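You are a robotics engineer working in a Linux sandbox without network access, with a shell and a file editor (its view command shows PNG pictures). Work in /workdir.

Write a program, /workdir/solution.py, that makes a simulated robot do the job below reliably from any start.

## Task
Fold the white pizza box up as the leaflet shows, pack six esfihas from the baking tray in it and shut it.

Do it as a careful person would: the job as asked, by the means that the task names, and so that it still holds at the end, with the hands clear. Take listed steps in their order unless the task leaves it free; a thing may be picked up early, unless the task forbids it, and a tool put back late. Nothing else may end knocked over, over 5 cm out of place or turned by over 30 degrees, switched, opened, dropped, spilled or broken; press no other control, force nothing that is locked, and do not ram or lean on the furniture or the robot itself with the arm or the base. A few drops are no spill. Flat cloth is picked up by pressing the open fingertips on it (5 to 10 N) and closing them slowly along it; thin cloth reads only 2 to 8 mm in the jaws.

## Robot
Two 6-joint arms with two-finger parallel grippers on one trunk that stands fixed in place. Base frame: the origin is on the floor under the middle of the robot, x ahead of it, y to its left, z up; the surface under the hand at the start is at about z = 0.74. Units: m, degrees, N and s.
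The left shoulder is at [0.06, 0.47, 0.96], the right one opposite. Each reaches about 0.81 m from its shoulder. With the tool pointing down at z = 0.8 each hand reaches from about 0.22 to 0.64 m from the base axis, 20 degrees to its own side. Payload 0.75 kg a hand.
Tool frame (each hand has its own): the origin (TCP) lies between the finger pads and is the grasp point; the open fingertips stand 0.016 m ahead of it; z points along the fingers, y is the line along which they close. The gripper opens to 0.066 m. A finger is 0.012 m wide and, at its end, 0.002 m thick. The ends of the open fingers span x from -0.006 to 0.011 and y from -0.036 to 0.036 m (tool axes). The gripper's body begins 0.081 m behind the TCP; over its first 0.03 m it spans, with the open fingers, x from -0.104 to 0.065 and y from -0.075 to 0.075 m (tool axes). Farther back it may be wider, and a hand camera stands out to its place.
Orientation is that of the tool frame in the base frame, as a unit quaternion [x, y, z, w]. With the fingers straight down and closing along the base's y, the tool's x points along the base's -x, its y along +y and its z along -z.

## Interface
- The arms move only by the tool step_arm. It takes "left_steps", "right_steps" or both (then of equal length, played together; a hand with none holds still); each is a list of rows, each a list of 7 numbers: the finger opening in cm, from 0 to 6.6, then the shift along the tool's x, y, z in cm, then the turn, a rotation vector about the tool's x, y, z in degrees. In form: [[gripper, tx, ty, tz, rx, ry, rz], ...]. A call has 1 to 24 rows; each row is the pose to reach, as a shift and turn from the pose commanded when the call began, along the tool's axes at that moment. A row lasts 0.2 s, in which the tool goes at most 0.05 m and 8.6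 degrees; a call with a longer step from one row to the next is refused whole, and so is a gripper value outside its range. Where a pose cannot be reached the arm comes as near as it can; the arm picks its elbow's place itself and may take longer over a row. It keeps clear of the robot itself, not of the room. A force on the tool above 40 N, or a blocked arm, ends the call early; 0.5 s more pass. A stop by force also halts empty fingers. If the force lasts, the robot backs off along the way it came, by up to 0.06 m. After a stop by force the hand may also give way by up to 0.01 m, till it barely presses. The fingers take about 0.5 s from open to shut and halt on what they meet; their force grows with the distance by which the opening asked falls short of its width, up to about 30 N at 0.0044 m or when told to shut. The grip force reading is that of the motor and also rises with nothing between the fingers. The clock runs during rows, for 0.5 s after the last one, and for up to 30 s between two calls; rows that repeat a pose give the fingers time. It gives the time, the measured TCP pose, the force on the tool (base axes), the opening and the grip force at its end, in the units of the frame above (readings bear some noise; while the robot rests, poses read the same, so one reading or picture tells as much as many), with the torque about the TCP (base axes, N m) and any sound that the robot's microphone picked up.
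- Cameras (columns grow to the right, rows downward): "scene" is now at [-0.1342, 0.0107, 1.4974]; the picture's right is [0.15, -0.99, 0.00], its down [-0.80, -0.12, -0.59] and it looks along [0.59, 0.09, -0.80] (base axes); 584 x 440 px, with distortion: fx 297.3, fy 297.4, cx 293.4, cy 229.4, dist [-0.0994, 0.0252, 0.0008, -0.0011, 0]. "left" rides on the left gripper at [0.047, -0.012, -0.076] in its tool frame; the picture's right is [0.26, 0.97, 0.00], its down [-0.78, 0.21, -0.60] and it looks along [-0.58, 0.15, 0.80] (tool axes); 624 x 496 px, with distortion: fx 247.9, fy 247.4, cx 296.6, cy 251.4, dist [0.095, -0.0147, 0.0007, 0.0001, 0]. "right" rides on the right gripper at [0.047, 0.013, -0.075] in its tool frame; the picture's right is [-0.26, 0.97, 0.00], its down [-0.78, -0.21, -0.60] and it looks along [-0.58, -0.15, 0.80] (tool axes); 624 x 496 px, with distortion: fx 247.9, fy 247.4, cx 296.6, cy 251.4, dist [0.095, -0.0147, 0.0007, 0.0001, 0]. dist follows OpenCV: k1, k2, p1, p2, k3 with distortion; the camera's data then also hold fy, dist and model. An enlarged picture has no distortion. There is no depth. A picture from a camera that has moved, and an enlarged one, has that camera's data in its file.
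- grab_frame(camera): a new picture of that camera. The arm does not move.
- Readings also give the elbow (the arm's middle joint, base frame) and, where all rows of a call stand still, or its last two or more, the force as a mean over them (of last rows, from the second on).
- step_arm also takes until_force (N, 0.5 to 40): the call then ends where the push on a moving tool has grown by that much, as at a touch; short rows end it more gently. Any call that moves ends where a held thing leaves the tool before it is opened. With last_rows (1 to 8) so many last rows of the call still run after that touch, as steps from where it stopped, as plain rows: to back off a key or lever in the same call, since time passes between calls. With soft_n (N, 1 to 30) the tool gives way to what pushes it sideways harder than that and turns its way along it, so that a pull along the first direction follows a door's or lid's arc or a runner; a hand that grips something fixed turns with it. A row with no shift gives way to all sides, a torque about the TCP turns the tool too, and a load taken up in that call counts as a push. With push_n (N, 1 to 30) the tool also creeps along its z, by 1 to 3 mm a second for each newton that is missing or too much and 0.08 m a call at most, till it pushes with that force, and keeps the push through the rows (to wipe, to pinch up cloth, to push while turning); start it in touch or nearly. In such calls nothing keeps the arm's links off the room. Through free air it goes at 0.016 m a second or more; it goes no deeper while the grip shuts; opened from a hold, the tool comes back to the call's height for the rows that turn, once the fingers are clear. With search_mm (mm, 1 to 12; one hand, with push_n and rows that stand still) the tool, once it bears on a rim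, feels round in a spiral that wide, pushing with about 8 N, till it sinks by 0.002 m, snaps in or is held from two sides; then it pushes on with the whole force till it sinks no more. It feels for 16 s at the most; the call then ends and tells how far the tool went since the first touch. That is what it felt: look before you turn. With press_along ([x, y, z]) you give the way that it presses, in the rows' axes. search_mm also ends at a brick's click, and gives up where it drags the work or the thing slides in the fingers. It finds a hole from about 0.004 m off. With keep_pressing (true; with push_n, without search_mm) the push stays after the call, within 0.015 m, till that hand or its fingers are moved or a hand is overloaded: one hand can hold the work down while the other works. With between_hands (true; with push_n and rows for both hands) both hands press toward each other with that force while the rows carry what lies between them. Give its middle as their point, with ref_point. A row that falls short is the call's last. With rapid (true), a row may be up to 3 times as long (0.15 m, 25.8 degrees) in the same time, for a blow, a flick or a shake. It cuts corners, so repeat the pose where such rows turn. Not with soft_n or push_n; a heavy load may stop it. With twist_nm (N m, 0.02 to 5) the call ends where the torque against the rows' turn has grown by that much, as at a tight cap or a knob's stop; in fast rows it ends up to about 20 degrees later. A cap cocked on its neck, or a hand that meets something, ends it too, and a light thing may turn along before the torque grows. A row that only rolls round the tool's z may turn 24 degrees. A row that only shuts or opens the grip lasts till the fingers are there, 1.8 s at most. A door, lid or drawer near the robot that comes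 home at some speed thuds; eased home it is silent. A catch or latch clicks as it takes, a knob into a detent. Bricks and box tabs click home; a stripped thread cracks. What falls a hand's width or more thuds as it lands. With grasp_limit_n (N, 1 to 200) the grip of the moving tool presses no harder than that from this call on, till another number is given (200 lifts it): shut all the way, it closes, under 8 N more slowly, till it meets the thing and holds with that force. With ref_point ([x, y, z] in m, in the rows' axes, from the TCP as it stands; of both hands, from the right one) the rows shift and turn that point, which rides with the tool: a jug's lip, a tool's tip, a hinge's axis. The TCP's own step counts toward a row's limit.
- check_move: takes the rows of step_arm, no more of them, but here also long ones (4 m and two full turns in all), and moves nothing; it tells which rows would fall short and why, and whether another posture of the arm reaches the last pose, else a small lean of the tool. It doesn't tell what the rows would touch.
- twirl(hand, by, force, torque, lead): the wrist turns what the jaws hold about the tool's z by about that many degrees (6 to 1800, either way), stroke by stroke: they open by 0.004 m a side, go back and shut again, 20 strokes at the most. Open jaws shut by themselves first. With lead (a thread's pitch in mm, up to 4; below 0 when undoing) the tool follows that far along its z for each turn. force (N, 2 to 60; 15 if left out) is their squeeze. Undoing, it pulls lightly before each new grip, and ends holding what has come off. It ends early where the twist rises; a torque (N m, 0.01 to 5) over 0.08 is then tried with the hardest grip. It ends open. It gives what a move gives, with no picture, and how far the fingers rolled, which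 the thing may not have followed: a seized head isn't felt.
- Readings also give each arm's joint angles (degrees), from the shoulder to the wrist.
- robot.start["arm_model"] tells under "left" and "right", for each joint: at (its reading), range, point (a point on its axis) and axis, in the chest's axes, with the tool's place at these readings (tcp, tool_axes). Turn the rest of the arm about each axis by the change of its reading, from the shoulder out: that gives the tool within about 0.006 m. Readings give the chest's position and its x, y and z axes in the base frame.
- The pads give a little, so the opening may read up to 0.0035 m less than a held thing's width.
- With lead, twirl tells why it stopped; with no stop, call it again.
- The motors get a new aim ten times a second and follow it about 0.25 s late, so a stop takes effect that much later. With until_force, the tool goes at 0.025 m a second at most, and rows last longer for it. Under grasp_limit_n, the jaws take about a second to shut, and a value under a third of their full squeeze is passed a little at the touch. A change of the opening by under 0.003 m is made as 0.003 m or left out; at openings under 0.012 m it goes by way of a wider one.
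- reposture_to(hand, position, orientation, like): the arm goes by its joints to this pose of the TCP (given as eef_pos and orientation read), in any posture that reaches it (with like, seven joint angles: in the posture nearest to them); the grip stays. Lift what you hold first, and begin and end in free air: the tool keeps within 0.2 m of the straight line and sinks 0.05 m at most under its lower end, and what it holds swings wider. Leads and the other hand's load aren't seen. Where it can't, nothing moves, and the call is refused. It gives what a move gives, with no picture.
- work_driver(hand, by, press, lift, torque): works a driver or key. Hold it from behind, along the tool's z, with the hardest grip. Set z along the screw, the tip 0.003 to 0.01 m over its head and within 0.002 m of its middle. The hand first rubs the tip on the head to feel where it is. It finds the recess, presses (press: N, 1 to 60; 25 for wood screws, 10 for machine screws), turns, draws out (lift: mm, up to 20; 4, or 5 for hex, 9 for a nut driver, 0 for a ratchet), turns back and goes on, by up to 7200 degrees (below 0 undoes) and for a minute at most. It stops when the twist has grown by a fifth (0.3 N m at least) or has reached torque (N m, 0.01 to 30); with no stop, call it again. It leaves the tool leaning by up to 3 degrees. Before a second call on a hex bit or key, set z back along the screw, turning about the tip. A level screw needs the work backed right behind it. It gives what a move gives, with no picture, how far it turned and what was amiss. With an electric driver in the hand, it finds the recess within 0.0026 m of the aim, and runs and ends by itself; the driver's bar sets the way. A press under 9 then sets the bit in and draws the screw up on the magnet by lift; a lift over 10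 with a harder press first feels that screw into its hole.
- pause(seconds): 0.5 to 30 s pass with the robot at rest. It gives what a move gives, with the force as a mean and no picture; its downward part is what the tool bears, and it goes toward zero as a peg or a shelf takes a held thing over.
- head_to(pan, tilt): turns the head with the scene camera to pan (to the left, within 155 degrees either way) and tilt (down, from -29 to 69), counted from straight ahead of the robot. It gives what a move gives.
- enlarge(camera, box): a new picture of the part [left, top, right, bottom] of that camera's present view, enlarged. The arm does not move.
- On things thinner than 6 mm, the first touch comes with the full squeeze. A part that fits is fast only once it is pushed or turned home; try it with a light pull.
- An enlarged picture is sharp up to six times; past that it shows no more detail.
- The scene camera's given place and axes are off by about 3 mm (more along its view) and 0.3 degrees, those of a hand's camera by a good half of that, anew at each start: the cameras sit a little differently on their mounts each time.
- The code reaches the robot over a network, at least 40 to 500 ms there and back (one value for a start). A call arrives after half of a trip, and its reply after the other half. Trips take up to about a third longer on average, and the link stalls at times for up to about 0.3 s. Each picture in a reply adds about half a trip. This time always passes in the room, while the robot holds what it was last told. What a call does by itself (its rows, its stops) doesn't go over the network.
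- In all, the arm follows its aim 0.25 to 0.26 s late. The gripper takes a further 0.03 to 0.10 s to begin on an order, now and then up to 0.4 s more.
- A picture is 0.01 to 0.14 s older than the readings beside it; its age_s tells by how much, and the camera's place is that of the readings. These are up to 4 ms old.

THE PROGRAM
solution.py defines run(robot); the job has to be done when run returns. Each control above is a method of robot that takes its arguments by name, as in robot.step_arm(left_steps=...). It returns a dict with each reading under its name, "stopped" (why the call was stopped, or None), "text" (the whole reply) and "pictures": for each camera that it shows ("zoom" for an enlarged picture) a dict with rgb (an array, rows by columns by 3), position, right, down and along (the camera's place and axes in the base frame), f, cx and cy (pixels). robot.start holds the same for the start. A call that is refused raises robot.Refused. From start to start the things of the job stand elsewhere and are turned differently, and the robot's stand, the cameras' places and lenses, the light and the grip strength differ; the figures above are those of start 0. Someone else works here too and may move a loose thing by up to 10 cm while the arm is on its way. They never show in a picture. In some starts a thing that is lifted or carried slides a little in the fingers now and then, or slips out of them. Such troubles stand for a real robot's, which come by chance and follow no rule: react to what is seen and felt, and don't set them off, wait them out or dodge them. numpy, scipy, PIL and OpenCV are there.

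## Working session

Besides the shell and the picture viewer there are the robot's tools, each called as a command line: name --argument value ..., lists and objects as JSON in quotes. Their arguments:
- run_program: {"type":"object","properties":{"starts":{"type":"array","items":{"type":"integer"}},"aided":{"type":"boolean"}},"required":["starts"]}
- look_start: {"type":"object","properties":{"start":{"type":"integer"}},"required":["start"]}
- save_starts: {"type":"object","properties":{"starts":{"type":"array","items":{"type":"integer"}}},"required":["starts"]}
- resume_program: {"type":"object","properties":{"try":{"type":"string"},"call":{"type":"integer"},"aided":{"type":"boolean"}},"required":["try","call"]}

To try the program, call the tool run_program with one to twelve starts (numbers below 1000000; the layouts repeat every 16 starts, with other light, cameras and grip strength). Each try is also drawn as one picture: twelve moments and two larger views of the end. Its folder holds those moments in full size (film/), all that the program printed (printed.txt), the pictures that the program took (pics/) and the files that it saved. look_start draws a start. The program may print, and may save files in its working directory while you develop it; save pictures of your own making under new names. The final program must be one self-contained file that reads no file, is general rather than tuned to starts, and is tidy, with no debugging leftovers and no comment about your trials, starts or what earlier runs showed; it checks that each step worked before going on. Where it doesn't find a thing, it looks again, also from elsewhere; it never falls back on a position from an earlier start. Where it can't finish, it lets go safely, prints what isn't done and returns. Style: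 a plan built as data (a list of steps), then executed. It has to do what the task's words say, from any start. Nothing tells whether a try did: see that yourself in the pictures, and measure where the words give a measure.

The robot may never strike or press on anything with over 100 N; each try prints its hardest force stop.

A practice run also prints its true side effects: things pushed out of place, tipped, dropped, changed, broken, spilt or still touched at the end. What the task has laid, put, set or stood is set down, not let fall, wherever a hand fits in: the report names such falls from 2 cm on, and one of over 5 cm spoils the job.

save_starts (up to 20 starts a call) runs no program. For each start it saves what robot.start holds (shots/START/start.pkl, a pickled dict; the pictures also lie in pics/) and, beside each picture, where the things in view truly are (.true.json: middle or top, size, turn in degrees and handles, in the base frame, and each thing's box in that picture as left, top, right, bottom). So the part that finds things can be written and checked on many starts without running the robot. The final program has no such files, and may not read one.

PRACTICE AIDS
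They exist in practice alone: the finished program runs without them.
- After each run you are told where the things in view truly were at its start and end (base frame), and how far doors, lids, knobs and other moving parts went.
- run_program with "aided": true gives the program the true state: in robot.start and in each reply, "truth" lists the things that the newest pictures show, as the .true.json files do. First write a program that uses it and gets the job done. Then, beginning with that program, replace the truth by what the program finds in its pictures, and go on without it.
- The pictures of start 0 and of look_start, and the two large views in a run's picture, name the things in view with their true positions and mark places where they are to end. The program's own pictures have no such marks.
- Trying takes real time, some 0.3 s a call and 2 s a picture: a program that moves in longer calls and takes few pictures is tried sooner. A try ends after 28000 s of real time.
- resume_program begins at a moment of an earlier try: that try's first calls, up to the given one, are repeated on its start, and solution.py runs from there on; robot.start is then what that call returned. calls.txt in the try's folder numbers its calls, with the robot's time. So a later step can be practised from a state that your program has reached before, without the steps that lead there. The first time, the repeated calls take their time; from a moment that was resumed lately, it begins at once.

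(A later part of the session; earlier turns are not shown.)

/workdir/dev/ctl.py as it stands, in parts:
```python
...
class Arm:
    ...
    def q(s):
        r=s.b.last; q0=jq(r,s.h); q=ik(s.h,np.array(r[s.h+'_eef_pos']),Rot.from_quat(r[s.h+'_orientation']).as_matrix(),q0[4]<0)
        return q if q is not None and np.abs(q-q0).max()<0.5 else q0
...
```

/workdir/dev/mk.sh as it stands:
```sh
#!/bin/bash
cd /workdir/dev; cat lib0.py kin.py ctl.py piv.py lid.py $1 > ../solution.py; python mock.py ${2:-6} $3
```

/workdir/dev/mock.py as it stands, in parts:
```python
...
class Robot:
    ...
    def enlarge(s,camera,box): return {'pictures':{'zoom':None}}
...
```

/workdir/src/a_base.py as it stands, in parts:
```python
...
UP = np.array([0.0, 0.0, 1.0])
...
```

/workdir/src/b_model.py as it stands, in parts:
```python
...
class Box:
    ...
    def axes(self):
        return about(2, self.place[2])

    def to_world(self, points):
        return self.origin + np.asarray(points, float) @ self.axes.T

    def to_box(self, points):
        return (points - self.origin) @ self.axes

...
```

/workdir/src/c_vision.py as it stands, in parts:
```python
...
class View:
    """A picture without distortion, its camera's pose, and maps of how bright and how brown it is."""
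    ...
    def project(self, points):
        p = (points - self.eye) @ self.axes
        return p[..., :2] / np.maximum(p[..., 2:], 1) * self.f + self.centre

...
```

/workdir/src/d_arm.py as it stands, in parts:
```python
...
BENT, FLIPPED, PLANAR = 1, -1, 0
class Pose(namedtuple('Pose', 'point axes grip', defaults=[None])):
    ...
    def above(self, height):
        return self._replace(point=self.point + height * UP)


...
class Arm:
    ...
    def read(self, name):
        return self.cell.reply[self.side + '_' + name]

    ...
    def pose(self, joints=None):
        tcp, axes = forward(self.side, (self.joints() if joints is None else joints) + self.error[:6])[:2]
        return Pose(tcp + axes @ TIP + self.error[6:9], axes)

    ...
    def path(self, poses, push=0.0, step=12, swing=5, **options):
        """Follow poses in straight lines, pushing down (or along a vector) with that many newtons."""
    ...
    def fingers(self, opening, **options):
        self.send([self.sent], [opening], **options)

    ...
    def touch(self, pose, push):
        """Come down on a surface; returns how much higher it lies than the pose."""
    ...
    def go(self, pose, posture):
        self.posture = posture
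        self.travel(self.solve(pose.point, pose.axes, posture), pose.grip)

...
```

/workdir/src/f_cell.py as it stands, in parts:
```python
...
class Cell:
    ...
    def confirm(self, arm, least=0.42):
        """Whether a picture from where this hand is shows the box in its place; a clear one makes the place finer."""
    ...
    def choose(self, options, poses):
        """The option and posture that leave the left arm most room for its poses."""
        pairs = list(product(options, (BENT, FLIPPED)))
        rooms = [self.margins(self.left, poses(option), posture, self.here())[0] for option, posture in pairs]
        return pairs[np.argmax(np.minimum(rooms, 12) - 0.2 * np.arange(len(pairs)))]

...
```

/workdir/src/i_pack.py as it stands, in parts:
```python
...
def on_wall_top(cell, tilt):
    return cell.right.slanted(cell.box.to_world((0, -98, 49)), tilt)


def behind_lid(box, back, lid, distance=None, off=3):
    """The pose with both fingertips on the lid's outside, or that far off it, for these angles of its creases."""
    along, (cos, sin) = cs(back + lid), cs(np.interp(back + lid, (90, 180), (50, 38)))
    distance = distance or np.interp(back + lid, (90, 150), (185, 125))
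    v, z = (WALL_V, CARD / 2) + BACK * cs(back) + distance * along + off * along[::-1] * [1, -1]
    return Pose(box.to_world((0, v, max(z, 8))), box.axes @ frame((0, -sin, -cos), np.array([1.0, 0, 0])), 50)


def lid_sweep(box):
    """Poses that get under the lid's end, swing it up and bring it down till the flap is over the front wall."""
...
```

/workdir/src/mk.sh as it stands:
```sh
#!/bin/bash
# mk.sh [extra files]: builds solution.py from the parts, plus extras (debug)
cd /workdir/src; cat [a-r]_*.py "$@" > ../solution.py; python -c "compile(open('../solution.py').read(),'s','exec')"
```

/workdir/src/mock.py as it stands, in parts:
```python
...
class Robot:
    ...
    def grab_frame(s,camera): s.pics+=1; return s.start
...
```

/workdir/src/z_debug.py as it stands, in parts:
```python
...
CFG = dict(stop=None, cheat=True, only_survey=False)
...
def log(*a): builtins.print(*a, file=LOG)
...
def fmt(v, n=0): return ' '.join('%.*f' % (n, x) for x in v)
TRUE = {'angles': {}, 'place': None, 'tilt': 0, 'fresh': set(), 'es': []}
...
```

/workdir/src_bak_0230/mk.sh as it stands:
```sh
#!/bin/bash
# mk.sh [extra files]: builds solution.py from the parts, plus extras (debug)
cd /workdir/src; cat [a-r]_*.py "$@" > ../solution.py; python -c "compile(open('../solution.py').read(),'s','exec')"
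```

```bash
cd /workdir/src; cat g_fold.py
```

```text
# ---------------------------------------------------------------- folding

INSIDE, OUTSIDE = -1, 1  # the finger toward the box's middle, and the one beyond the crease
RAISED = 14  # the least angle at which a finger gets a hold on a flap
SPOTS = 0, 35, -35, 70, -70  # along a side
LENGTH = {'side': SIDE, 'front ear': 54.7, 'back ear': 49.8, 'wing': WING, 'flap': 34.5}


def length_of(name):
    return next(length for part, length in LENGTH.items() if name.endswith(part))


def sprung_back(angle):
    """Where a crease comes to rest after being bent that far."""
    return 0.6 * (angle - 13.5)


class Crease:
    """The upright plane across a crease, at one spot along it.

    In it s runs outward from the crease and z up from the table. The hand leans
    inward by a positive angle; sign tells which of its fingers is the outside one.
    """

    def __init__(self, cell, name, along, sign):
        self.cell, self.name, self.sign = cell, name, sign
        self.out = np.array([*PANELS[name].out, 0.0])
        self.spot = np.where(self.out, [*PANELS[name].hinge, 0], [along, along, 0])

    def at(self, s, z, lean, gap, finger=0, grip=None):
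        """The pose with one fingertip, or the point between the two, at (s, z)."""
        out, (cos, sin) = self.cell.box.axes @ self.out, cs(lean)
        across = out * cos + UP * sin
        point = self.cell.box.to_world(self.spot) + out * s + UP * z - finger * across * gap / 2
        return Pose(point, frame(out * sin - UP * cos, across * self.sign), gap if grip is None else grip)

    def astride(self, angle, radius, grip=0):
        """The pose with the fingers along a flap that stands at this angle."""
        return self.at(*radius * cs(angle) + (0, CARD / 2), angle - 90, grip)

    def arc(self, start, end, radius):
        return [self.astride(angle, radius) for angle in steps(start, end, 7)]

    def tip(self, finger):
        """Where a fingertip is now."""
        arm, box = self.cell.left, self.cell.box
        point, axes, _ = arm.pose()
        point = box.to_box(point + finger * self.sign * axes[:, 1] * arm.width / 2) - self.spot
        return point @ self.out, point[2]

    def touch(self, pose, push):
        """Come down on the table or the card, and count heights from what is felt."""
        self.spot[2] += self.cell.left.touch(pose, push)

    def edge(self, name=None):
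        """Where the underside of a flap's free edge is."""
        name, box = name or self.name, self.cell.box
        panel, index = PANELS[name], NAMES.index(name)
        reach = INNER if name == 'inner wall' else length_of(name)
        point = np.where(self.out, [*panel.hinge, 0], [*self.spot[:2], 0]) + self.out * reach
        R, t = box.frames()[:2]
        point = box.to_box(R[index] @ point + t[index]) - self.spot
        return np.array([point @ self.out, point[2]])

    def fork(self, edge, lean, depth):
        """Poses that bring the outside finger under a raised edge and the other over it, and how deep."""
        cos, sin = cs(-lean)
        depth = min(depth, (edge[1] - 2) / cos)
        s, z = edge - depth * np.array([sin, cos])
        gap = np.clip((edge[1] - z + 11) / sin, 28, 62)
        way = (edge[0] + 16, edge[1] + 40), (edge[0] + 14, z + 6), (edge[0] + 4, z), (s, z)
        return [self.at(*point, lean, gap, OUTSIDE) for point in way], depth


def creases(cell, name, spots):
    return [Crease(cell, name, along, sign) for along in spots for sign in (1, -1)]


def ear_creases(cell, ear):
    return creases(cell, ear, [PANELS[ear].hinge[0]])


def slide_in(arm, way):
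    """Follow the poses of a fork, slowly where it is close."""
    arm.path(way[1:2])
    arm.settle()
    arm.path(way[2:], step=6)


def pry_poses(crease, edge, top):
    return ([crease.at(edge + 7, z, -7, OPEN, OUTSIDE) for z in (60, 0)]
            + [crease.at(edge - OPEN, 3, lean, 58, INSIDE) for lean in steps(0, top, 8)])


def pry(cell, options, outcome, edge, press, squeeze, leans, bump=0, short=9, movable=True):
    """Lift a lying flap: squeeze its edge toward a fingertip pressed on the card behind it, and lean inward."""
    arm = cell.left
    crease = cell.begin(options, lambda c: pry_poses(c, edge, leans[-1]), [outcome], movable)
    arm.path([crease.at(edge + 7, 20, -7, OPEN, OUTSIDE)])
    crease.touch(crease.at(edge + 7, 0, -7, OPEN, OUTSIDE), 1)
    arm.path([crease.at(edge - bump, 0, -7, OPEN, OUTSIDE)], 2, step=4)
    arm.path([crease.at(crease.tip(OUTSIDE)[0], 0, -1.5, OPEN, OUTSIDE)], press)
    anchor = crease.tip(INSIDE)[0]
    arm.fingers(OPEN - short - 3, grasp_limit_n=squeeze)
    for lean in leans:
        press = arm.press_on([crease.at(anchor, 3, lean, arm.width - 1, INSIDE, arm.width - short)], press, swing=4)
        if arm.read('gripper_force') < 1:
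            break
    anchor, gap = crease.tip(INSIDE)[0], arm.width
    arm.goal = crease.at(anchor, 3, lean, gap, INSIDE)
    arm.path([arm.goal, crease.at(anchor, 3, lean - 10, min(OPEN, gap + 15), INSIDE)], 5, grasp_limit_n=200)
    arm.path([crease.at(anchor - 2, 12, lean - 15, OPEN, INSIDE), crease.at(anchor - 2, 60, lean / 3, OPEN, INSIDE)])


def lift_ear(cell, ear, **options):
    edge = length_of(ear) * cs(cell.box[ear])[0]
    pry(cell, ear_creases(cell, ear), {ear: 22}, edge, 16, 4, (18, 34), bump=3, **options)


def lever_side(cell, side):
    """Start a side's crease: raise one of its ears, then pry by that ear's edge."""
    ears = {-138: side.replace('side', 'front ear'), 135: side.replace('side', 'back ear')}
    first = bool(max(cell.box['near side'], cell.box['far side']) < 60)

    def room_at(spot, places):
        # Until one side stands the box is hard to move, so the place must also suit the next moves.
        pairs = zip(creases(cell, side, [spot]), creases(cell, side, [spot / 2]))
        return cell.room_for([pry_poses(crease, 40, 36) + first * ([later.astride(70, 70, 40)] + later.arc(65, 140, 7))
                              for crease, later in pairs], places)

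    def effort(spot):
        here, ear = room_at(spot, cell.here())[0], ears[spot]
        lifting = cell.room_for([pry_poses(c, length_of(ear), 34) for c in ear_creases(cell, ear)], cell.here())[0]
        moving = 0 if here > 1 else 2 - min(1, room_at(spot, cell.free_places()).max())
        return moving + (cell.box[ear] <= RAISED) * (1 + 1.5 * (lifting < 1))

    spot = min(ears, key=effort)
    if cell.box[ears[spot]] <= RAISED:
        return lift_ear(cell, ears[spot])
    cell.require(lambda places: room_at(spot, places))
    pry(cell, creases(cell, side, [spot]), {side: 20}, 40, 20, 12, (12, 24, 36), bump=1, movable=False)


def pry_side(cell, side):
    edge = cs(cell.box[side]) @ (SIDE, CARD / 2)
    pry(cell, creases(cell, side, SPOTS), {side: 40}, edge, 20, 10, (12, 24, 36, 46), short=7)


def release(arm, crease, start, angle, radius):
    """Bring a pinched flap back to where it will stay, open and draw out."""
    arm.path(crease.arc(start, angle, radius), 3, swing=8)
    arm.path([crease.astride(angle, radius, 16)])
    arm.path([crease.astride(angle, 65, 16)])


def bite_side(cell, side):
    """Take a half raised side between the fingers and turn it well past upright."""
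    arm, (cos, sin) = cell.left, cs(cell.box[side])
    inner = np.array([8 * cos - 1.5 * sin, 1.5 + 8 * sin + 1.5 * cos])
    edge = np.array([SIDE * cos + 1.5 * sin, 1.5 + SIDE * sin - 1.5 * cos])
    across, back = cs(-20), cs(70)
    gap, depth = (edge - inner) @ across, (edge - inner) @ back
    middle = inner + across * gap / 2

    def entry(crease):
        return [crease.at(*middle + back * rise, -20, gap + slack)
                for rise, slack in ((depth + 30, 18), (depth + 8, 18), (0, 12), (0, 0))]

    crease = cell.begin(creases(cell, side, SPOTS), lambda c: entry(c) + c.arc(70, 140, 7), [{side: 73}])
    slide_in(arm, entry(crease))
    arm.path([crease.astride(70, SIDE - depth)], 5, step=3)
    arm.path(crease.arc(70, 140, 7), 8, swing=8)
    release(arm, crease, 140, 78, 7)


def draw_over(cell, name, spots, anchor, top):
    """Bend a standing flap almost flat: one fingertip stands on the card inside, the other draws the flap over."""
    arm, start, length = cell.left, cell.box[name], length_of(name)
    foot, reach, leans, gaps = np.array([-anchor, 3.0]), length - 12, [], []
    for angle in np.r_[start, steps(start, top, 6)]:
        along = cs(angle)
        root = 1.5 * along[::-1] * [1, -1] + (0, 1.5) - foot
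        if angle <= 135:
            lean = min(45, 0.95 * (angle - start))
            gap = (root + length * along) @ cs(lean)
            reach = min(length - 10, (gap * cs(lean) - root) @ along)
        else:
            lean, gap = min(45, bearing(root + reach * along)), np.linalg.norm(root + reach * along)
            reach -= 0.8
        leans.append(lean)
        gaps.append(min(OPEN, gap))

    def stroke(crease):
        return [crease.at(*foot, lean, gap, INSIDE, gap - 4) for lean, gap in zip(leans, gaps)]

    outcome = {name: sprung_back(top - 6), **{ear: -3 for ear in NAMES if PANELS[ear].parent == name}}
    crease = cell.begin(creases(cell, name, spots), lambda c: [c.at(-anchor, 75, 0, OPEN, INSIDE)] + stroke(c), [outcome])
    arm.path([crease.at(-anchor, 15, 0, OPEN, INSIDE)])
    crease.touch(crease.at(*foot, 0, OPEN, INSIDE), 2)
    arm.path([crease.at(*foot, 0, OPEN, INSIDE)], 18)
    push = arm.press_on(stroke(crease), 18, swing=8)
    s, gaps = crease.tip(INSIDE)[0], np.linspace(arm.width + 4, OPEN, 8)
    arm.path([crease.at(s, 3, lean, gap, INSIDE) for lean, gap in zip((30, 35, 35, 30, 22, 14, 6, 0), gaps)],
             0.6 * push, swing=8)
    arm.path([crease.at(s + 4, 15, 0, OPEN, INSIDE), crease.at(s + 4, 60, 0, OPEN, INSIDE)])


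def roll_ear(cell, ear, top, radius, height, rest):
    """Pinch an ear of a standing side from above and roll it inward."""
    arm, panel, start = cell.left, PANELS[ear], cell.box[ear]
    across = np.array([np.sign(panel.hinge[0]), 0, 0])

    def at(crease, angle, height, grip):
        box, (cos, sin) = cell.box, cs(min(87, max(80, cell.box[panel.parent]) + angle / 4))
        upright, inward = across * cos + UP * sin, UP * cos - across * sin
        cos, sin = cs(angle)
        point = across * SIDE_U + crease.out * EAR_V + upright * height + (crease.out * cos + inward * sin) * radius
        return Pose(box.to_world(point + UP * CARD / 2),
                    box.axes @ frame(-upright, (inward * cos - crease.out * sin) * crease.sign), grip)

    def arc(crease, first, last):
        return [at(crease, angle, height, 0) for angle in steps(first, last, 10)]

    crease = cell.begin(creases(cell, ear, [across[0] * 80]), lambda c: [at(c, start, 70, 32)] + arc(c, start, top),
                        [{ear: sprung_back(top - 6)}])
    arm.path([at(crease, start, height, 32)])
    arm.fingers(0)
    arm.path(arc(crease, start, top), 10, swing=8)
    arm.path(arc(crease, top, rest), 5, swing=8)
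    arm.path([at(crease, rest, height, 16)])
    arm.path([at(crease, rest, 68, 16)])


def rock(cell, wall, top):
    """Start a lying wall's crease: pinch a folded ear and rock the box up on that wall."""
    arm = cell.left

    def at(crease, angle, grip=0, height=11):
        cos, sin = cs(angle)
        return crease.at(height * sin - 3.5 * cos, 1.5 + height * cos + 3.5 * sin, -angle, grip)

    def arc(crease, start, end):
        return [at(crease, angle) for angle in steps(start, end, 8)]

    crease = cell.begin(creases(cell, wall, (-76, 76)), lambda c: [c.at(0, 72, 0, 30)] + arc(c, 0, top),
                        [{wall: sprung_back(top - 10)}], rises=True)
    arm.path([crease.at(0, 17, 0, 30)])
    arm.path([at(crease, 0, 0, 15)])
    arm.path([at(crease, 0)], 8)
    arm.path(arc(crease, 0, top), 8)
    arm.path(arc(crease, top, 0), 3)
    arm.path([at(crease, 0, 20, 14)])
    arm.path([crease.at(0, 75, 0, 20)])


def bend_tab(cell, name, spots, top, rest):
    """Fork a flap of the hovering lid, pinch it and turn it up."""
    arm = cell.left

    def poses(crease):
        way, depth = crease.fork(crease.edge(), -36, 26)
        return way + crease.arc(54, top, length_of(name) - depth)

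    crease = cell.begin(creases(cell, name, spots), poses, [{name: sprung_back(top - 5)}])
    way, depth = crease.fork(crease.edge(), -36, 26)
    radius = length_of(name) - depth
    slide_in(arm, way)
    arm.path([crease.astride(54, radius)], 2, step=4)
    arm.path(crease.arc(54, top, radius), 5, swing=8)
    release(arm, crease, top, rest, radius)


# ---------------------------------------------------------------- the double front wall

STRIP = 'front wall', 'wall top', 'inner wall'


def strip_at(*angles):
    return dict(zip(STRIP, angles))


# A wall top that lies on the ears holds the sides upright.
UPRIGHT = {name: 89 for name in NAMES if name.endswith(('side', 'front ear'))}
CAUGHT, LOCKED = {**UPRIGHT, **strip_at(90, 75, 104)}, {**UPRIGHT, **strip_at(89, 89, 90)}
SPRUNG = [strip_at(50, 50, 61), strip_at(48, 50, 15), strip_at(48, 7, 47)]


def slopes(box):
    """The angles of the strip's three panels to the table."""
    return np.cumsum([box[name] for name in STRIP])


def on_strip(crease, angles, radius, grip=0):
    """The pose with the fingers along the inner wall, that far from its crease, for these slopes of the strip."""
    point = cs(np.array(angles, float)) @ (FRONT, TOP, radius) + (0, CARD / 2)
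    return crease.at(*point, angles[2] - 90, grip)


def raise_strip(cell):
    """Fork the strip's raised edge and swing the whole strip up by it."""
    arm = cell.left

    def swing(crease):
        return [on_strip(crease, (t - 28, t - 14, t), 16) for t in np.linspace(50, 105, 9)]

    crease = cell.begin(creases(cell, 'front wall', [0]), lambda c: c.fork(c.edge('inner wall'), -48, 23)[0] + swing(c),
                        [strip_at(20, 10, 10)])
    slide_in(arm, crease.fork(crease.edge('inner wall'), -48, 23)[0])
    arm.path([on_strip(crease, (20, 31, 42), 16)], step=4)
    arm.path(swing(crease), swing=8)
    arm.path([on_strip(crease, (0.8 * t - 4, 0.9 * t - 2, t), 16) for t in np.linspace(95, 42, 8)], swing=8)
    arm.path([on_strip(crease, (30, 36, 42), 16, 22)])
    arm.path([on_strip(crease, (30, 36, 42), 60, 22)])


def raise_wall(cell):
    """Slide the fingers down the strip to the front wall and turn that past upright."""
    arm, back = cell.left, cs(42)
    deep = FRONT * cs(cell.box['front wall']) + (0, CARD / 2) - back * (FRONT - 28) + 3 * cs(-48)

    def entry(crease):
        return [crease.at(*deep + back * rise, -48, gap) for rise, gap in ((95, 30), (70, 30), (30, 22), (0, 18))]

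    crease = cell.begin(creases(cell, 'front wall', [0]), lambda c: entry(c) + c.arc(42, 103, 28), [{'front wall': 49}])
    slide_in(arm, entry(crease))
    arm.path([crease.astride(42, 28)], 3, step=4)
    arm.path(crease.arc(42, 103, 28), 5, swing=8)
    arm.path(crease.arc(103, 62, 28), 2, swing=8)
    arm.path([crease.astride(62, 28, 16)])
    arm.path([crease.astride(60, 72, 18), crease.astride(60, 105, 18)])


def fold_strip(cell):
    """Fold the strip over the ears and clamp it till the tabs catch; a strip that is curled needs no rolling."""
    start = slopes(cell.box)
    if start[2] < 145:
        return roll_strip(cell, start)
    crease = cell.begin(creases(cell, 'front wall', [0]), lambda c: [curling(c, start)[0].above(45)] + curling(c, start)
                        + [c.at(-24, 4, 8, 30, INSIDE)], [CAUGHT] + SPRUNG)
    cell.left.path([curling(crease, start)[0].above(6)])
    clamp_strip(cell, crease, start)


def rolling(crease, start, radius, end):
    """Poses that roll the pinched strip to this slope; a wall top not yet creased bends once the wall is upright."""
    wall, poses = min(92, 144 - start[2] + start[0]), []
    for share in np.linspace(0, 1, 16):
        raised, slope = min(1, share / (0.9 if radius > 0 else 0.6)), start[2] + share * (end - start[2])
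        top = slope - (start[2] - start[1] + 8 * raised) * (radius > 0)
        poses.append(on_strip(crease, (start[0] + raised * (wall - start[0]), top, slope), radius))
    return poses


def pinch_and_roll(cell, start, radius, end, outcomes, later=lambda crease: []):
    arm = cell.left
    crease = cell.begin(creases(cell, 'front wall', [0]),
                        lambda c: [on_strip(c, start, 65, 24)] + rolling(c, start, radius, end) + later(c), outcomes)
    roll = rolling(crease, start, radius, end)
    arm.path([roll[0]._replace(grip=18), roll[0]])
    arm.path(roll[1:10], 3, swing=8)
    arm.path(roll[10:], 7, swing=8)
    return crease


def crease_top(cell):
    """Start the wall top's crease: the pinching fingers reach past the inner wall's crease and keep that straight."""
    rest, radius = np.array([50, 80, 80]), -TOP / 2
    crease = pinch_and_roll(cell, slopes(cell.box), radius, 156, [strip_at(50, 28, 0)])
    cell.left.path([on_strip(crease, angles, radius) for angles in np.linspace((90, 146, 146), rest, 8)], 2, swing=8)
    cell.left.path([on_strip(crease, rest, radius, 18)])
    cell.left.path([on_strip(crease, rest, 65, 18)])


def roll_strip(cell, start):
    """Roll the inner wall over by a pinch, and get one finger to each side of the double wall."""
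    arm = cell.left
    crease = pinch_and_roll(cell, start, 18, 160, [CAUGHT] + SPRUNG,
                            lambda c: [c.at(-29, 46, -25, 44, INSIDE), c.at(-24, 4, 8, 30, INSIDE)])
    # The upper finger holds the inner wall down while the other comes out from under it and takes its place.
    s, z = crease.tip(OUTSIDE)
    way = (s, z - 1, 70, 8), (0.7 * s - 7, z - 3, 62, 18), (0.3 * s - 17, 47, 48, 28), (-24, 45, 30, 32)
    arm.path([crease.at(*pose, OUTSIDE) for pose in way], 10, step=4, swing=7)
    arm.path([crease.at(-24, 45, -24, 32, OUTSIDE)], 10, swing=7)
    expect(crease.tip(OUTSIDE)[1] < 54, 'the inner wall does not go down')
    arm.path([crease.at(-24, 45, -24, 2, OUTSIDE)], 10)
    arm.path([crease.at(-26, 46, 25, 2, INSIDE)], 8, swing=7)
    arm.path([crease.at(-26, 46, 25, gap, INSIDE) for gap in range(8, 51, 6)], 8)
    arm.path([crease.at(-26, 46, -22, 50, INSIDE)], 8, swing=7)
    clamp_strip(cell, crease, np.array([86, 174, 188]))


def curling(crease, start):
    """Poses that curl the strip on from these slopes: one fingertip on the inner wall, the other behind the wall."""
    poses = []
    for share in np.linspace(0, 1, 7):
        wall, top, inner = start + np.minimum(1, share / np.array([0.7, 0.7, 1])) * ((90, 182, 220) - start)
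        pressing = cs(np.array([wall, top, inner, inner - 90])) @ (FRONT, TOP, 21, 1.5) + (0, CARD / 2)
        span = cs(np.array([wall, wall - 90])) @ (32, 2.5 + 4 * (share == 0)) + (0, CARD / 2) - pressing
        lean = max(-45, bearing(span))
        poses.append(crease.at(*pressing, lean, span[0] / cs(lean)[0], INSIDE))
    return poses


def clamp_strip(cell, crease, start):
    """Push the inner wall down with a fingertip, squeeze it to the front wall and lower its tabs into their slots."""
    arm, lean = cell.left, 12
    arm.path(curling(crease, start), 7, step=4)
    arm.path([crease.at(-25, 18, lean / 2, 28, INSIDE), crease.at(-23, 9, lean, 27, INSIDE, 24.5)], 7, step=4)
    if crease.tip(INSIDE)[1] > 13:
        arm.path([arm.goal], 14)
    # The leaning fingers lift the inner wall as they close, so that its tabs ride over the base.
    z = max(6, crease.tip(INSIDE)[1])
    arm.goal = crease.at(-23, z, lean, 27, INSIDE)
    arm.path([crease.at(-16, z, lean, 19.5, INSIDE, 15), crease.at(-8.5, z, lean, 12, INSIDE, 0)], step=2)
    arm.fingers(0)
    if arm.width < 15:
        for squeeze in (12, 8, 5, 3):
            arm.path([crease.at(-8.5, z - 4, lean, 12, INSIDE, 0)], 3 + 0.4 * arm.read('gripper_force'),
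                     grasp_limit_n=squeeze)
    arm.fingers(30)
    arm.path([crease.at(-5, z + 4, 0, OPEN)], grasp_limit_n=200)
    arm.path([arm.goal.above(85)])


def press_strip(cell):
    """Press the wall top with both fingertips until the tabs click home."""
    arm = cell.left

    def at(crease, z):
        return Pose(cell.box.to_world((0, -101, z)), frame(-UP, cell.box.axes[:, 0] * crease.sign), 40)

    crease = cell.begin(creases(cell, 'front wall', [0]), lambda c: [at(c, 95), at(c, 44)], [CAUGHT] + SPRUNG)
    arm.path([at(crease, 57)])
    arm.settle()
    for push, z in ((3, 47), (7, 46), (13, 45)):
        arm.path([at(crease, z)], push)
    arm.path([at(crease, 99)])
    if cell.clicks >= 2:
        cell.box, cell.outcomes, cell.locked = cell.box.bent(LOCKED), [], True
```

```bash
cd /workdir; ls; ls -d */ | head; ls runs 2>/dev/null | tail -5; ls tries 2>/dev/null | tail -8
```

```text
dev
over
pics
runs
shots
solution.py
src
src_bak_0230
start0
state
state2
dev/
over/
pics/
runs/
shots/
src/
src_bak_0230/
start0/
state/
state2/
095_start5
096_start5
097_start1
098_start1
099_start1
```

```bash
cd /workdir; grep "^T" runs/099_start1/log.txt | head -20; cat > src/cfg.py <<'EOF'
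def aim(cell):
    r=cell.robot; v=View(r.grab_frame(camera='scene')['pictures']['scene']); c=v.project(cell.box.to_world((0,30,60))).astype(int)
    r.enlarge(camera='scene',box=[int(c[0]-80),int(c[1]-65),int(c[0]+80),int(c[1]+55)])
def st(cell,tag):
    A=TRUE['angles']; p=cell.box.to_box(cell.left.pose().point); q=cell.box.to_box(cell.right.pose().point)
    log('T',tag,'bw %.0f l %.0f f %.0f'%(A['back wall'],A['lid'],A['flap']),'L',fmt(p[1:]),'F',fmt(np.array(cell.left.read('force'))@cell.box.axes),'R',fmt(q[1:]),'F',fmt(np.array(cell.right.read('force'))@cell.box.axes),'box',fmt(TRUE['place']),'' if 'back wall' in TRUE['fresh'] else 'stale')
def exp(cell):
    left, right = cell.left, cell.right
    left.go(lid_sweep(cell.box)[0], cell.choose([cell.box], lid_sweep)[1])
    right.go(on_wall_top(cell, 30).above(60), PLANAR)
    cell.confirm(right, 0.25)
    right.fingers(0)
    box, inward = cell.box, cell.box.axes[:, 1]
    higher = right.touch(on_wall_top(cell, 42), 2)
    right.path([right.goal], inward - 10 * UP)
    def at(a,d): return behind_lid(box,90,a,d)
    sw=lid_sweep(box)
    left.path([p for p in sw if box.to_box(p.point)[1]>60], step=15); aim(cell)
    for pre,d0,d1,d2,d3 in ((64,108,118,126,134),(68,108,120,126,132),(60,108,116,126,136)):
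        log('T ---',pre,d0,d1,d2,d3)
        try:
            left.path([at(35,135),at(48,d0)],step=10); st(cell,'48')
            left.path([at(pre,d1)],step=6); st(cell,'pre')
            right.path([on_wall_top(cell, 29).above(higher)], 2 * inward - 12 * UP); st(cell,'pivot')
            left.path([at(pre,d2)],1,step=4); st(cell,'drag')
            for a in np.arange(pre+3,85,3):
                left.path([at(a,np.interp(a,(pre,76),(d2,d3)))], 1, step=6); st(cell,'%.0f'%a)
                if np.linalg.norm(left.read('force'))>24 or TRUE['angles']['lid']+TRUE['angles']['back wall']>167: break
        except Retry as e: log('T stop',e); st(cell,'stop')
        left.path([at(50,120)],step=8); st(cell,'up')
        right.path([on_wall_top(cell, 42).above(higher)], inward - 10 * UP); st(cell,'back')
CFG['resume']=exp
EOF
cd src; ./mk.sh z_debug.py
```

```text
T --- 66 42 0
T pre bw 91 l 66 f 55 L -7 100 F -1 2 7 R -98 47 F 1 -2 13 box 342 224 -10 stale
T pivot bw 91 l 66 f 55 L -7 100 F 1 1 6 R -98 47 F 4 11 9 box 342 224 -10 stale
T 68 bw 91 l 71 f 47 L -6 97 F -10 9 12 R -100 47 F 3 7 10 box 343 223 -11 stale
T 71 bw 91 l 74 f 41 L -5 95 F -11 14 20 R -100 47 F 2 2 11 box 343 223 -11 stale
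T back bw 86 l 61 f 43 L 2 120 F 0 -1 -4 R -99 47 F -3 -9 16 box 343 223 -11 
T --- 73 29 0
T pre bw 86 l 74 f 33 L -5 95 F -18 18 30 R -100 47 F -2 -16 18 box 343 223 -11 stale
Traceback (most recent call last):
```

resume_program --try "094_start1" --call 702 --aided true

```text
start 1: the program ran to its end; ended at 1355 s after 51 calls; force stops 0; side effects: esfiha box roll is still touched; esfiha box flap is still touched; picture: runs/100_start1/film.png
truly, at the start (base frame, m): white pizza box middle [0.351, 0.308, 0.741], turned -6.0 degrees; esfiha middle [0.427, -0.12, 0.753], turned 131.0 degrees; white pizza box inside top [0.351, 0.31, 0.743], turned -6.0 degrees; esfiha middle [0.467, -0.049, 0.753], turned 81.0 degrees; esfiha middle [0.324, 0.031, 0.753], turned -119.0 degrees; esfiha middle [0.356, -0.08, 0.753], turned 31.0 degrees; esfiha middle [0.284, -0.04, 0.753], turned -69.0 degrees; esfiha middle [0.396, -0.009, 0.753], turned -19.0 degrees; white pizza box right side middle [0.474, 0.296, 0.741], turned to 0.0 degrees (shut 90.0, open 0.0); white pizza box right front ear middle [0.46, 0.166, 0.741], turned to 0.0 degrees (shut 90.0, open 0.0); white pizza box front wall middle [0.338, 0.181, 0.741], turned to -0.0 degrees (shut 90.0, open 0.0); white pizza box wall top middle [0.336, 0.156, 0.741], turned to 0.0 degrees (shut 90.0, open 0.0); white pizza box right back ear middle [0.486, 0.423, 0.741], turned to 0.0 degrees (shut 90.0, open 0.0); leaflet middle [0.682, 0.249, 0.873], turned -84.0 degrees; white pizza box inner wall middle [0.333, 0.132, 0.741], turned to 0.0 degrees (shut 90.0, open 0.0); white pizza box back wall middle [0.364, 0.436, 0.741], turned to -0.0 degrees (shut 90.0, open 0.0)
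truly, at the end (base frame, m): white pizza box middle [0.336, 0.225, 0.742], turned -11.0 degrees; white pizza box inside top [0.337, 0.227, 0.743], turned -11.0 degrees; esfiha middle [0.324, 0.031, 0.753], turned -119.0 degrees; white pizza box lid flap middle [0.32, 0.135, 0.815], turned to 90.4 degrees (shut 90.0, open 0.0); white pizza box wall top middle [0.318, 0.123, 0.784], turned to 91.7 degrees (shut 90.0, open 0.0); white pizza box front wall middle [0.317, 0.12, 0.763], turned to 89.3 degrees (shut 90.0, open 0.0); white pizza box inner wall middle [0.318, 0.127, 0.763], turned to 87.3 degrees (shut 90.0, open 0.0); white pizza box lid middle [0.338, 0.236, 0.808], turned to 80.9 degrees (shut 90.0, open 0.0); white pizza box left front ear middle [0.244, 0.137, 0.763], turned to 89.5 degrees (shut 90.0, open 0.0); white pizza box left lid wing middle [0.242, 0.247, 0.792], turned to 90.5 degrees (shut 90.0, open 0.0); white pizza box right lid wing middle [0.433, 0.211, 0.792], turned to 89.5 degrees (shut 90.0, open 0.0); white pizza box back wall middle [0.356, 0.331, 0.763], turned to 85.6 degrees (shut 90.0, open 0.0); white pizza box left side middle [0.236, 0.243, 0.763], turned to 89.5 degrees (shut 90.0, open 0.0); white pizza box right side middle [0.436, 0.206, 0.763], turned to 90.6 degrees (shut 90.0, open 0.0); white pizza box left back ear middle [0.279, 0.341, 0.763], turned to 89.2 degrees (shut 90.0, open 0.0); white pizza box right back ear middle [0.431, 0.313, 0.763], turned to 89.3 degrees (shut 90.0, open 0.0)
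truly, parts that move: white pizza box right side turns from 90 (shut) to 0 (open) degrees: 0 at the start, 0 to 91.4 on the way, 90.6 at the end; white pizza box right front ear turns from 90 (shut) to 0 (open) degrees: 0 at the start, 0 to 0 on the way, 0 at the end; white pizza box front wall turns from 90 (shut) to 0 (open) degrees: -0 at the start, -0 to 90.6 on the way, 89.3 at the end; white pizza box wall top turns from 90 (shut) to 0 (open) degrees: 0 at the start, 0 to 91.7 on the way, 91.7 at the end; white pizza box right back ear turns from 90 (shut) to 0 (open) degrees: 0 at the start, 0 to 89.3 on the way, 89.3 at the end; white pizza box inner wall turns from 90 (shut) to 0 (open) degrees: 0 at the start, 0 to 87.6 on the way, 87.3 at the end; white pizza box back wall turns from 90 (shut) to 0 (open) degrees: -0 at the start, -0 to 90.6 on the way, 85.6 at the end; white pizza box lid flap turns from 90 (shut) to 0 (open) degrees: 55.2 at the start, 55.2 to 100.4 on the way, 90.4 at the end
done calls 49 real 89 f=91 nW=90 l=81 fW=90 nbe=89 bw=86 fbe=84 fs=91 wt=92 iw=87 fw=89 nfe=90 ns=90
```

```bash
cd /workdir; grep "^T" runs/100_start1/log.txt
```

```text
T --- 64 108 118 126 134
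T 48 bw 91 l 47 f 55 L 28 120 F 1 1 4 R -98 47 F -1 -5 14 box 342 223 -10 
T pre bw 91 l 63 f 55 L 4 100 F -5 2 3 R -98 47 F -2 -5 14 box 342 223 -10 
T pivot bw 91 l 61 f 73 L 5 104 F -9 11 14 R -99 46 F -0 -8 14 box 342 223 -10 
T drag bw 91 l 61 f 74 L 5 104 F -6 11 4 R -99 46 F -0 -7 14 box 342 223 -10 
T 67 bw 91 l 63 f 83 L 1 101 F -8 13 15 R -100 46 F 0 -7 14 box 342 222 -11 
T 70 bw 91 l 69 f 94 L -7 93 F -4 7 6 R -100 46 F 1 -7 16 box 343 222 -11 stale
T 73 bw 91 l 72 f 98 L -12 88 F -4 7 7 R -100 46 F 0 -7 15 box 343 222 -11 stale
T 76 bw 91 l 74 f 100 L -15 82 F -6 9 10 R -100 46 F 2 -5 15 box 343 222 -11 stale
T 79 bw 91 l 84 f 99 L -23 73 F -2 2 3 R -99 46 F -0 -7 18 box 342 222 -11 stale
T up bw 86 l 82 f 96 L 17 125 F 0 -0 -4 R -99 46 F -0 -5 15 box 342 222 -11 
T back bw 86 l 81 f 91 L 17 125 F -1 -0 -4 R -101 47 F 1 9 6 box 342 222 -11 
T --- 68 108 120 126 132
T 48 bw 86 l 81 f 91 L 28 120 F 1 -0 2 R -101 47 F 2 9 6 box 342 222 -11 
T pre bw 86 l 81 f 91 L -4 93 F -5 3 2 R -101 47 F 2 8 7 box 342 222 -11 stale
T pivot bw 86 l 81 f 95 L -4 93 F -5 2 1 R -99 46 F -2 -7 16 box 342 222 -11 stale
T drag bw 86 l 81 f 95 L -9 95 F -1 1 -4 R -99 46 F -2 -7 16 box 342 222 -11 stale
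T 71 bw 86 l 81 f 95 L -13 89 F -4 2 1 R -99 46 F -2 -6 15 box 342 222 -11 stale
T 74 bw 86 l 81 f 95 L -18 84 F -5 2 2 R -99 46 F -1 -7 16 box 342 222 -11 stale
T 77 bw 86 l 81 f 96 L -20 79 F -5 5 6 R -99 46 F -2 -6 16 box 342 222 -11 stale
T 80 bw 86 l 85 f 98 L -23 71 F -5 1 3 R -100 46 F -0 -6 15 box 342 222 -11 stale
T up bw 86 l 82 f 95 L 17 124 F 1 -0 -4 R -99 46 F -1 -5 16 box 342 222 -11 
T back bw 86 l 81 f 90 L 17 125 F 0 -1 -5 R -101 47 F 2 8 8 box 342 222 -11 
T --- 60 108 116 126 136
T 48 bw 86 l 81 f 90 L 29 119 F 1 1 3 R -101 48 F 2 8 6 box 342 222 -11 
T pre bw 86 l 81 f 90 L 7 106 F -5 1 2 R -101 48 F 2 8 6 box 342 222 -11 
T pivot bw 86 l 81 f 95 L 7 106 F -4 2 0 R -100 46 F -2 -8 16 box 342 222 -11 
T drag bw 86 l 81 f 95 L -0 110 F 1 -1 -4 R -100 46 F -2 -9 15 box 342 222 -11 
T 63 bw 86 l 81 f 95 L -5 105 F -4 2 3 R -100 46 F -2 -7 16 box 342 222 -11 stale
T 66 bw 86 l 81 f 95 L -11 100 F -4 1 2 R -100 46 F -2 -7 15 box 342 222 -11 stale
T 69 bw 86 l 81 f 95 L -15 95 F -3 1 2 R -100 46 F -2 -7 16 box 342 222 -11 stale
T 72 bw 86 l 81 f 95 L -19 88 F -4 2 2 R -100 46 F -1 -6 15 box 342 222 -11 stale
T 75 bw 86 l 81 f 95 L -23 83 F -3 1 2 R -100 46 F -2 -6 15 box 342 222 -11 stale
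T 78 bw 86 l 83 f 98 L -25 76 F -4 2 3 R -100 46 F -1 -5 16 box 342 222 -11 stale
T up bw 86 l 82 f 96 L 17 125 F 1 1 -4 R -100 46 F -2 -6 16 box 342 222 -11 
T back bw 86 l 81 f 91 L 17 125 F 0 -1 -5 R -101 47 F 1 7 8 box 342 222 -11 
```

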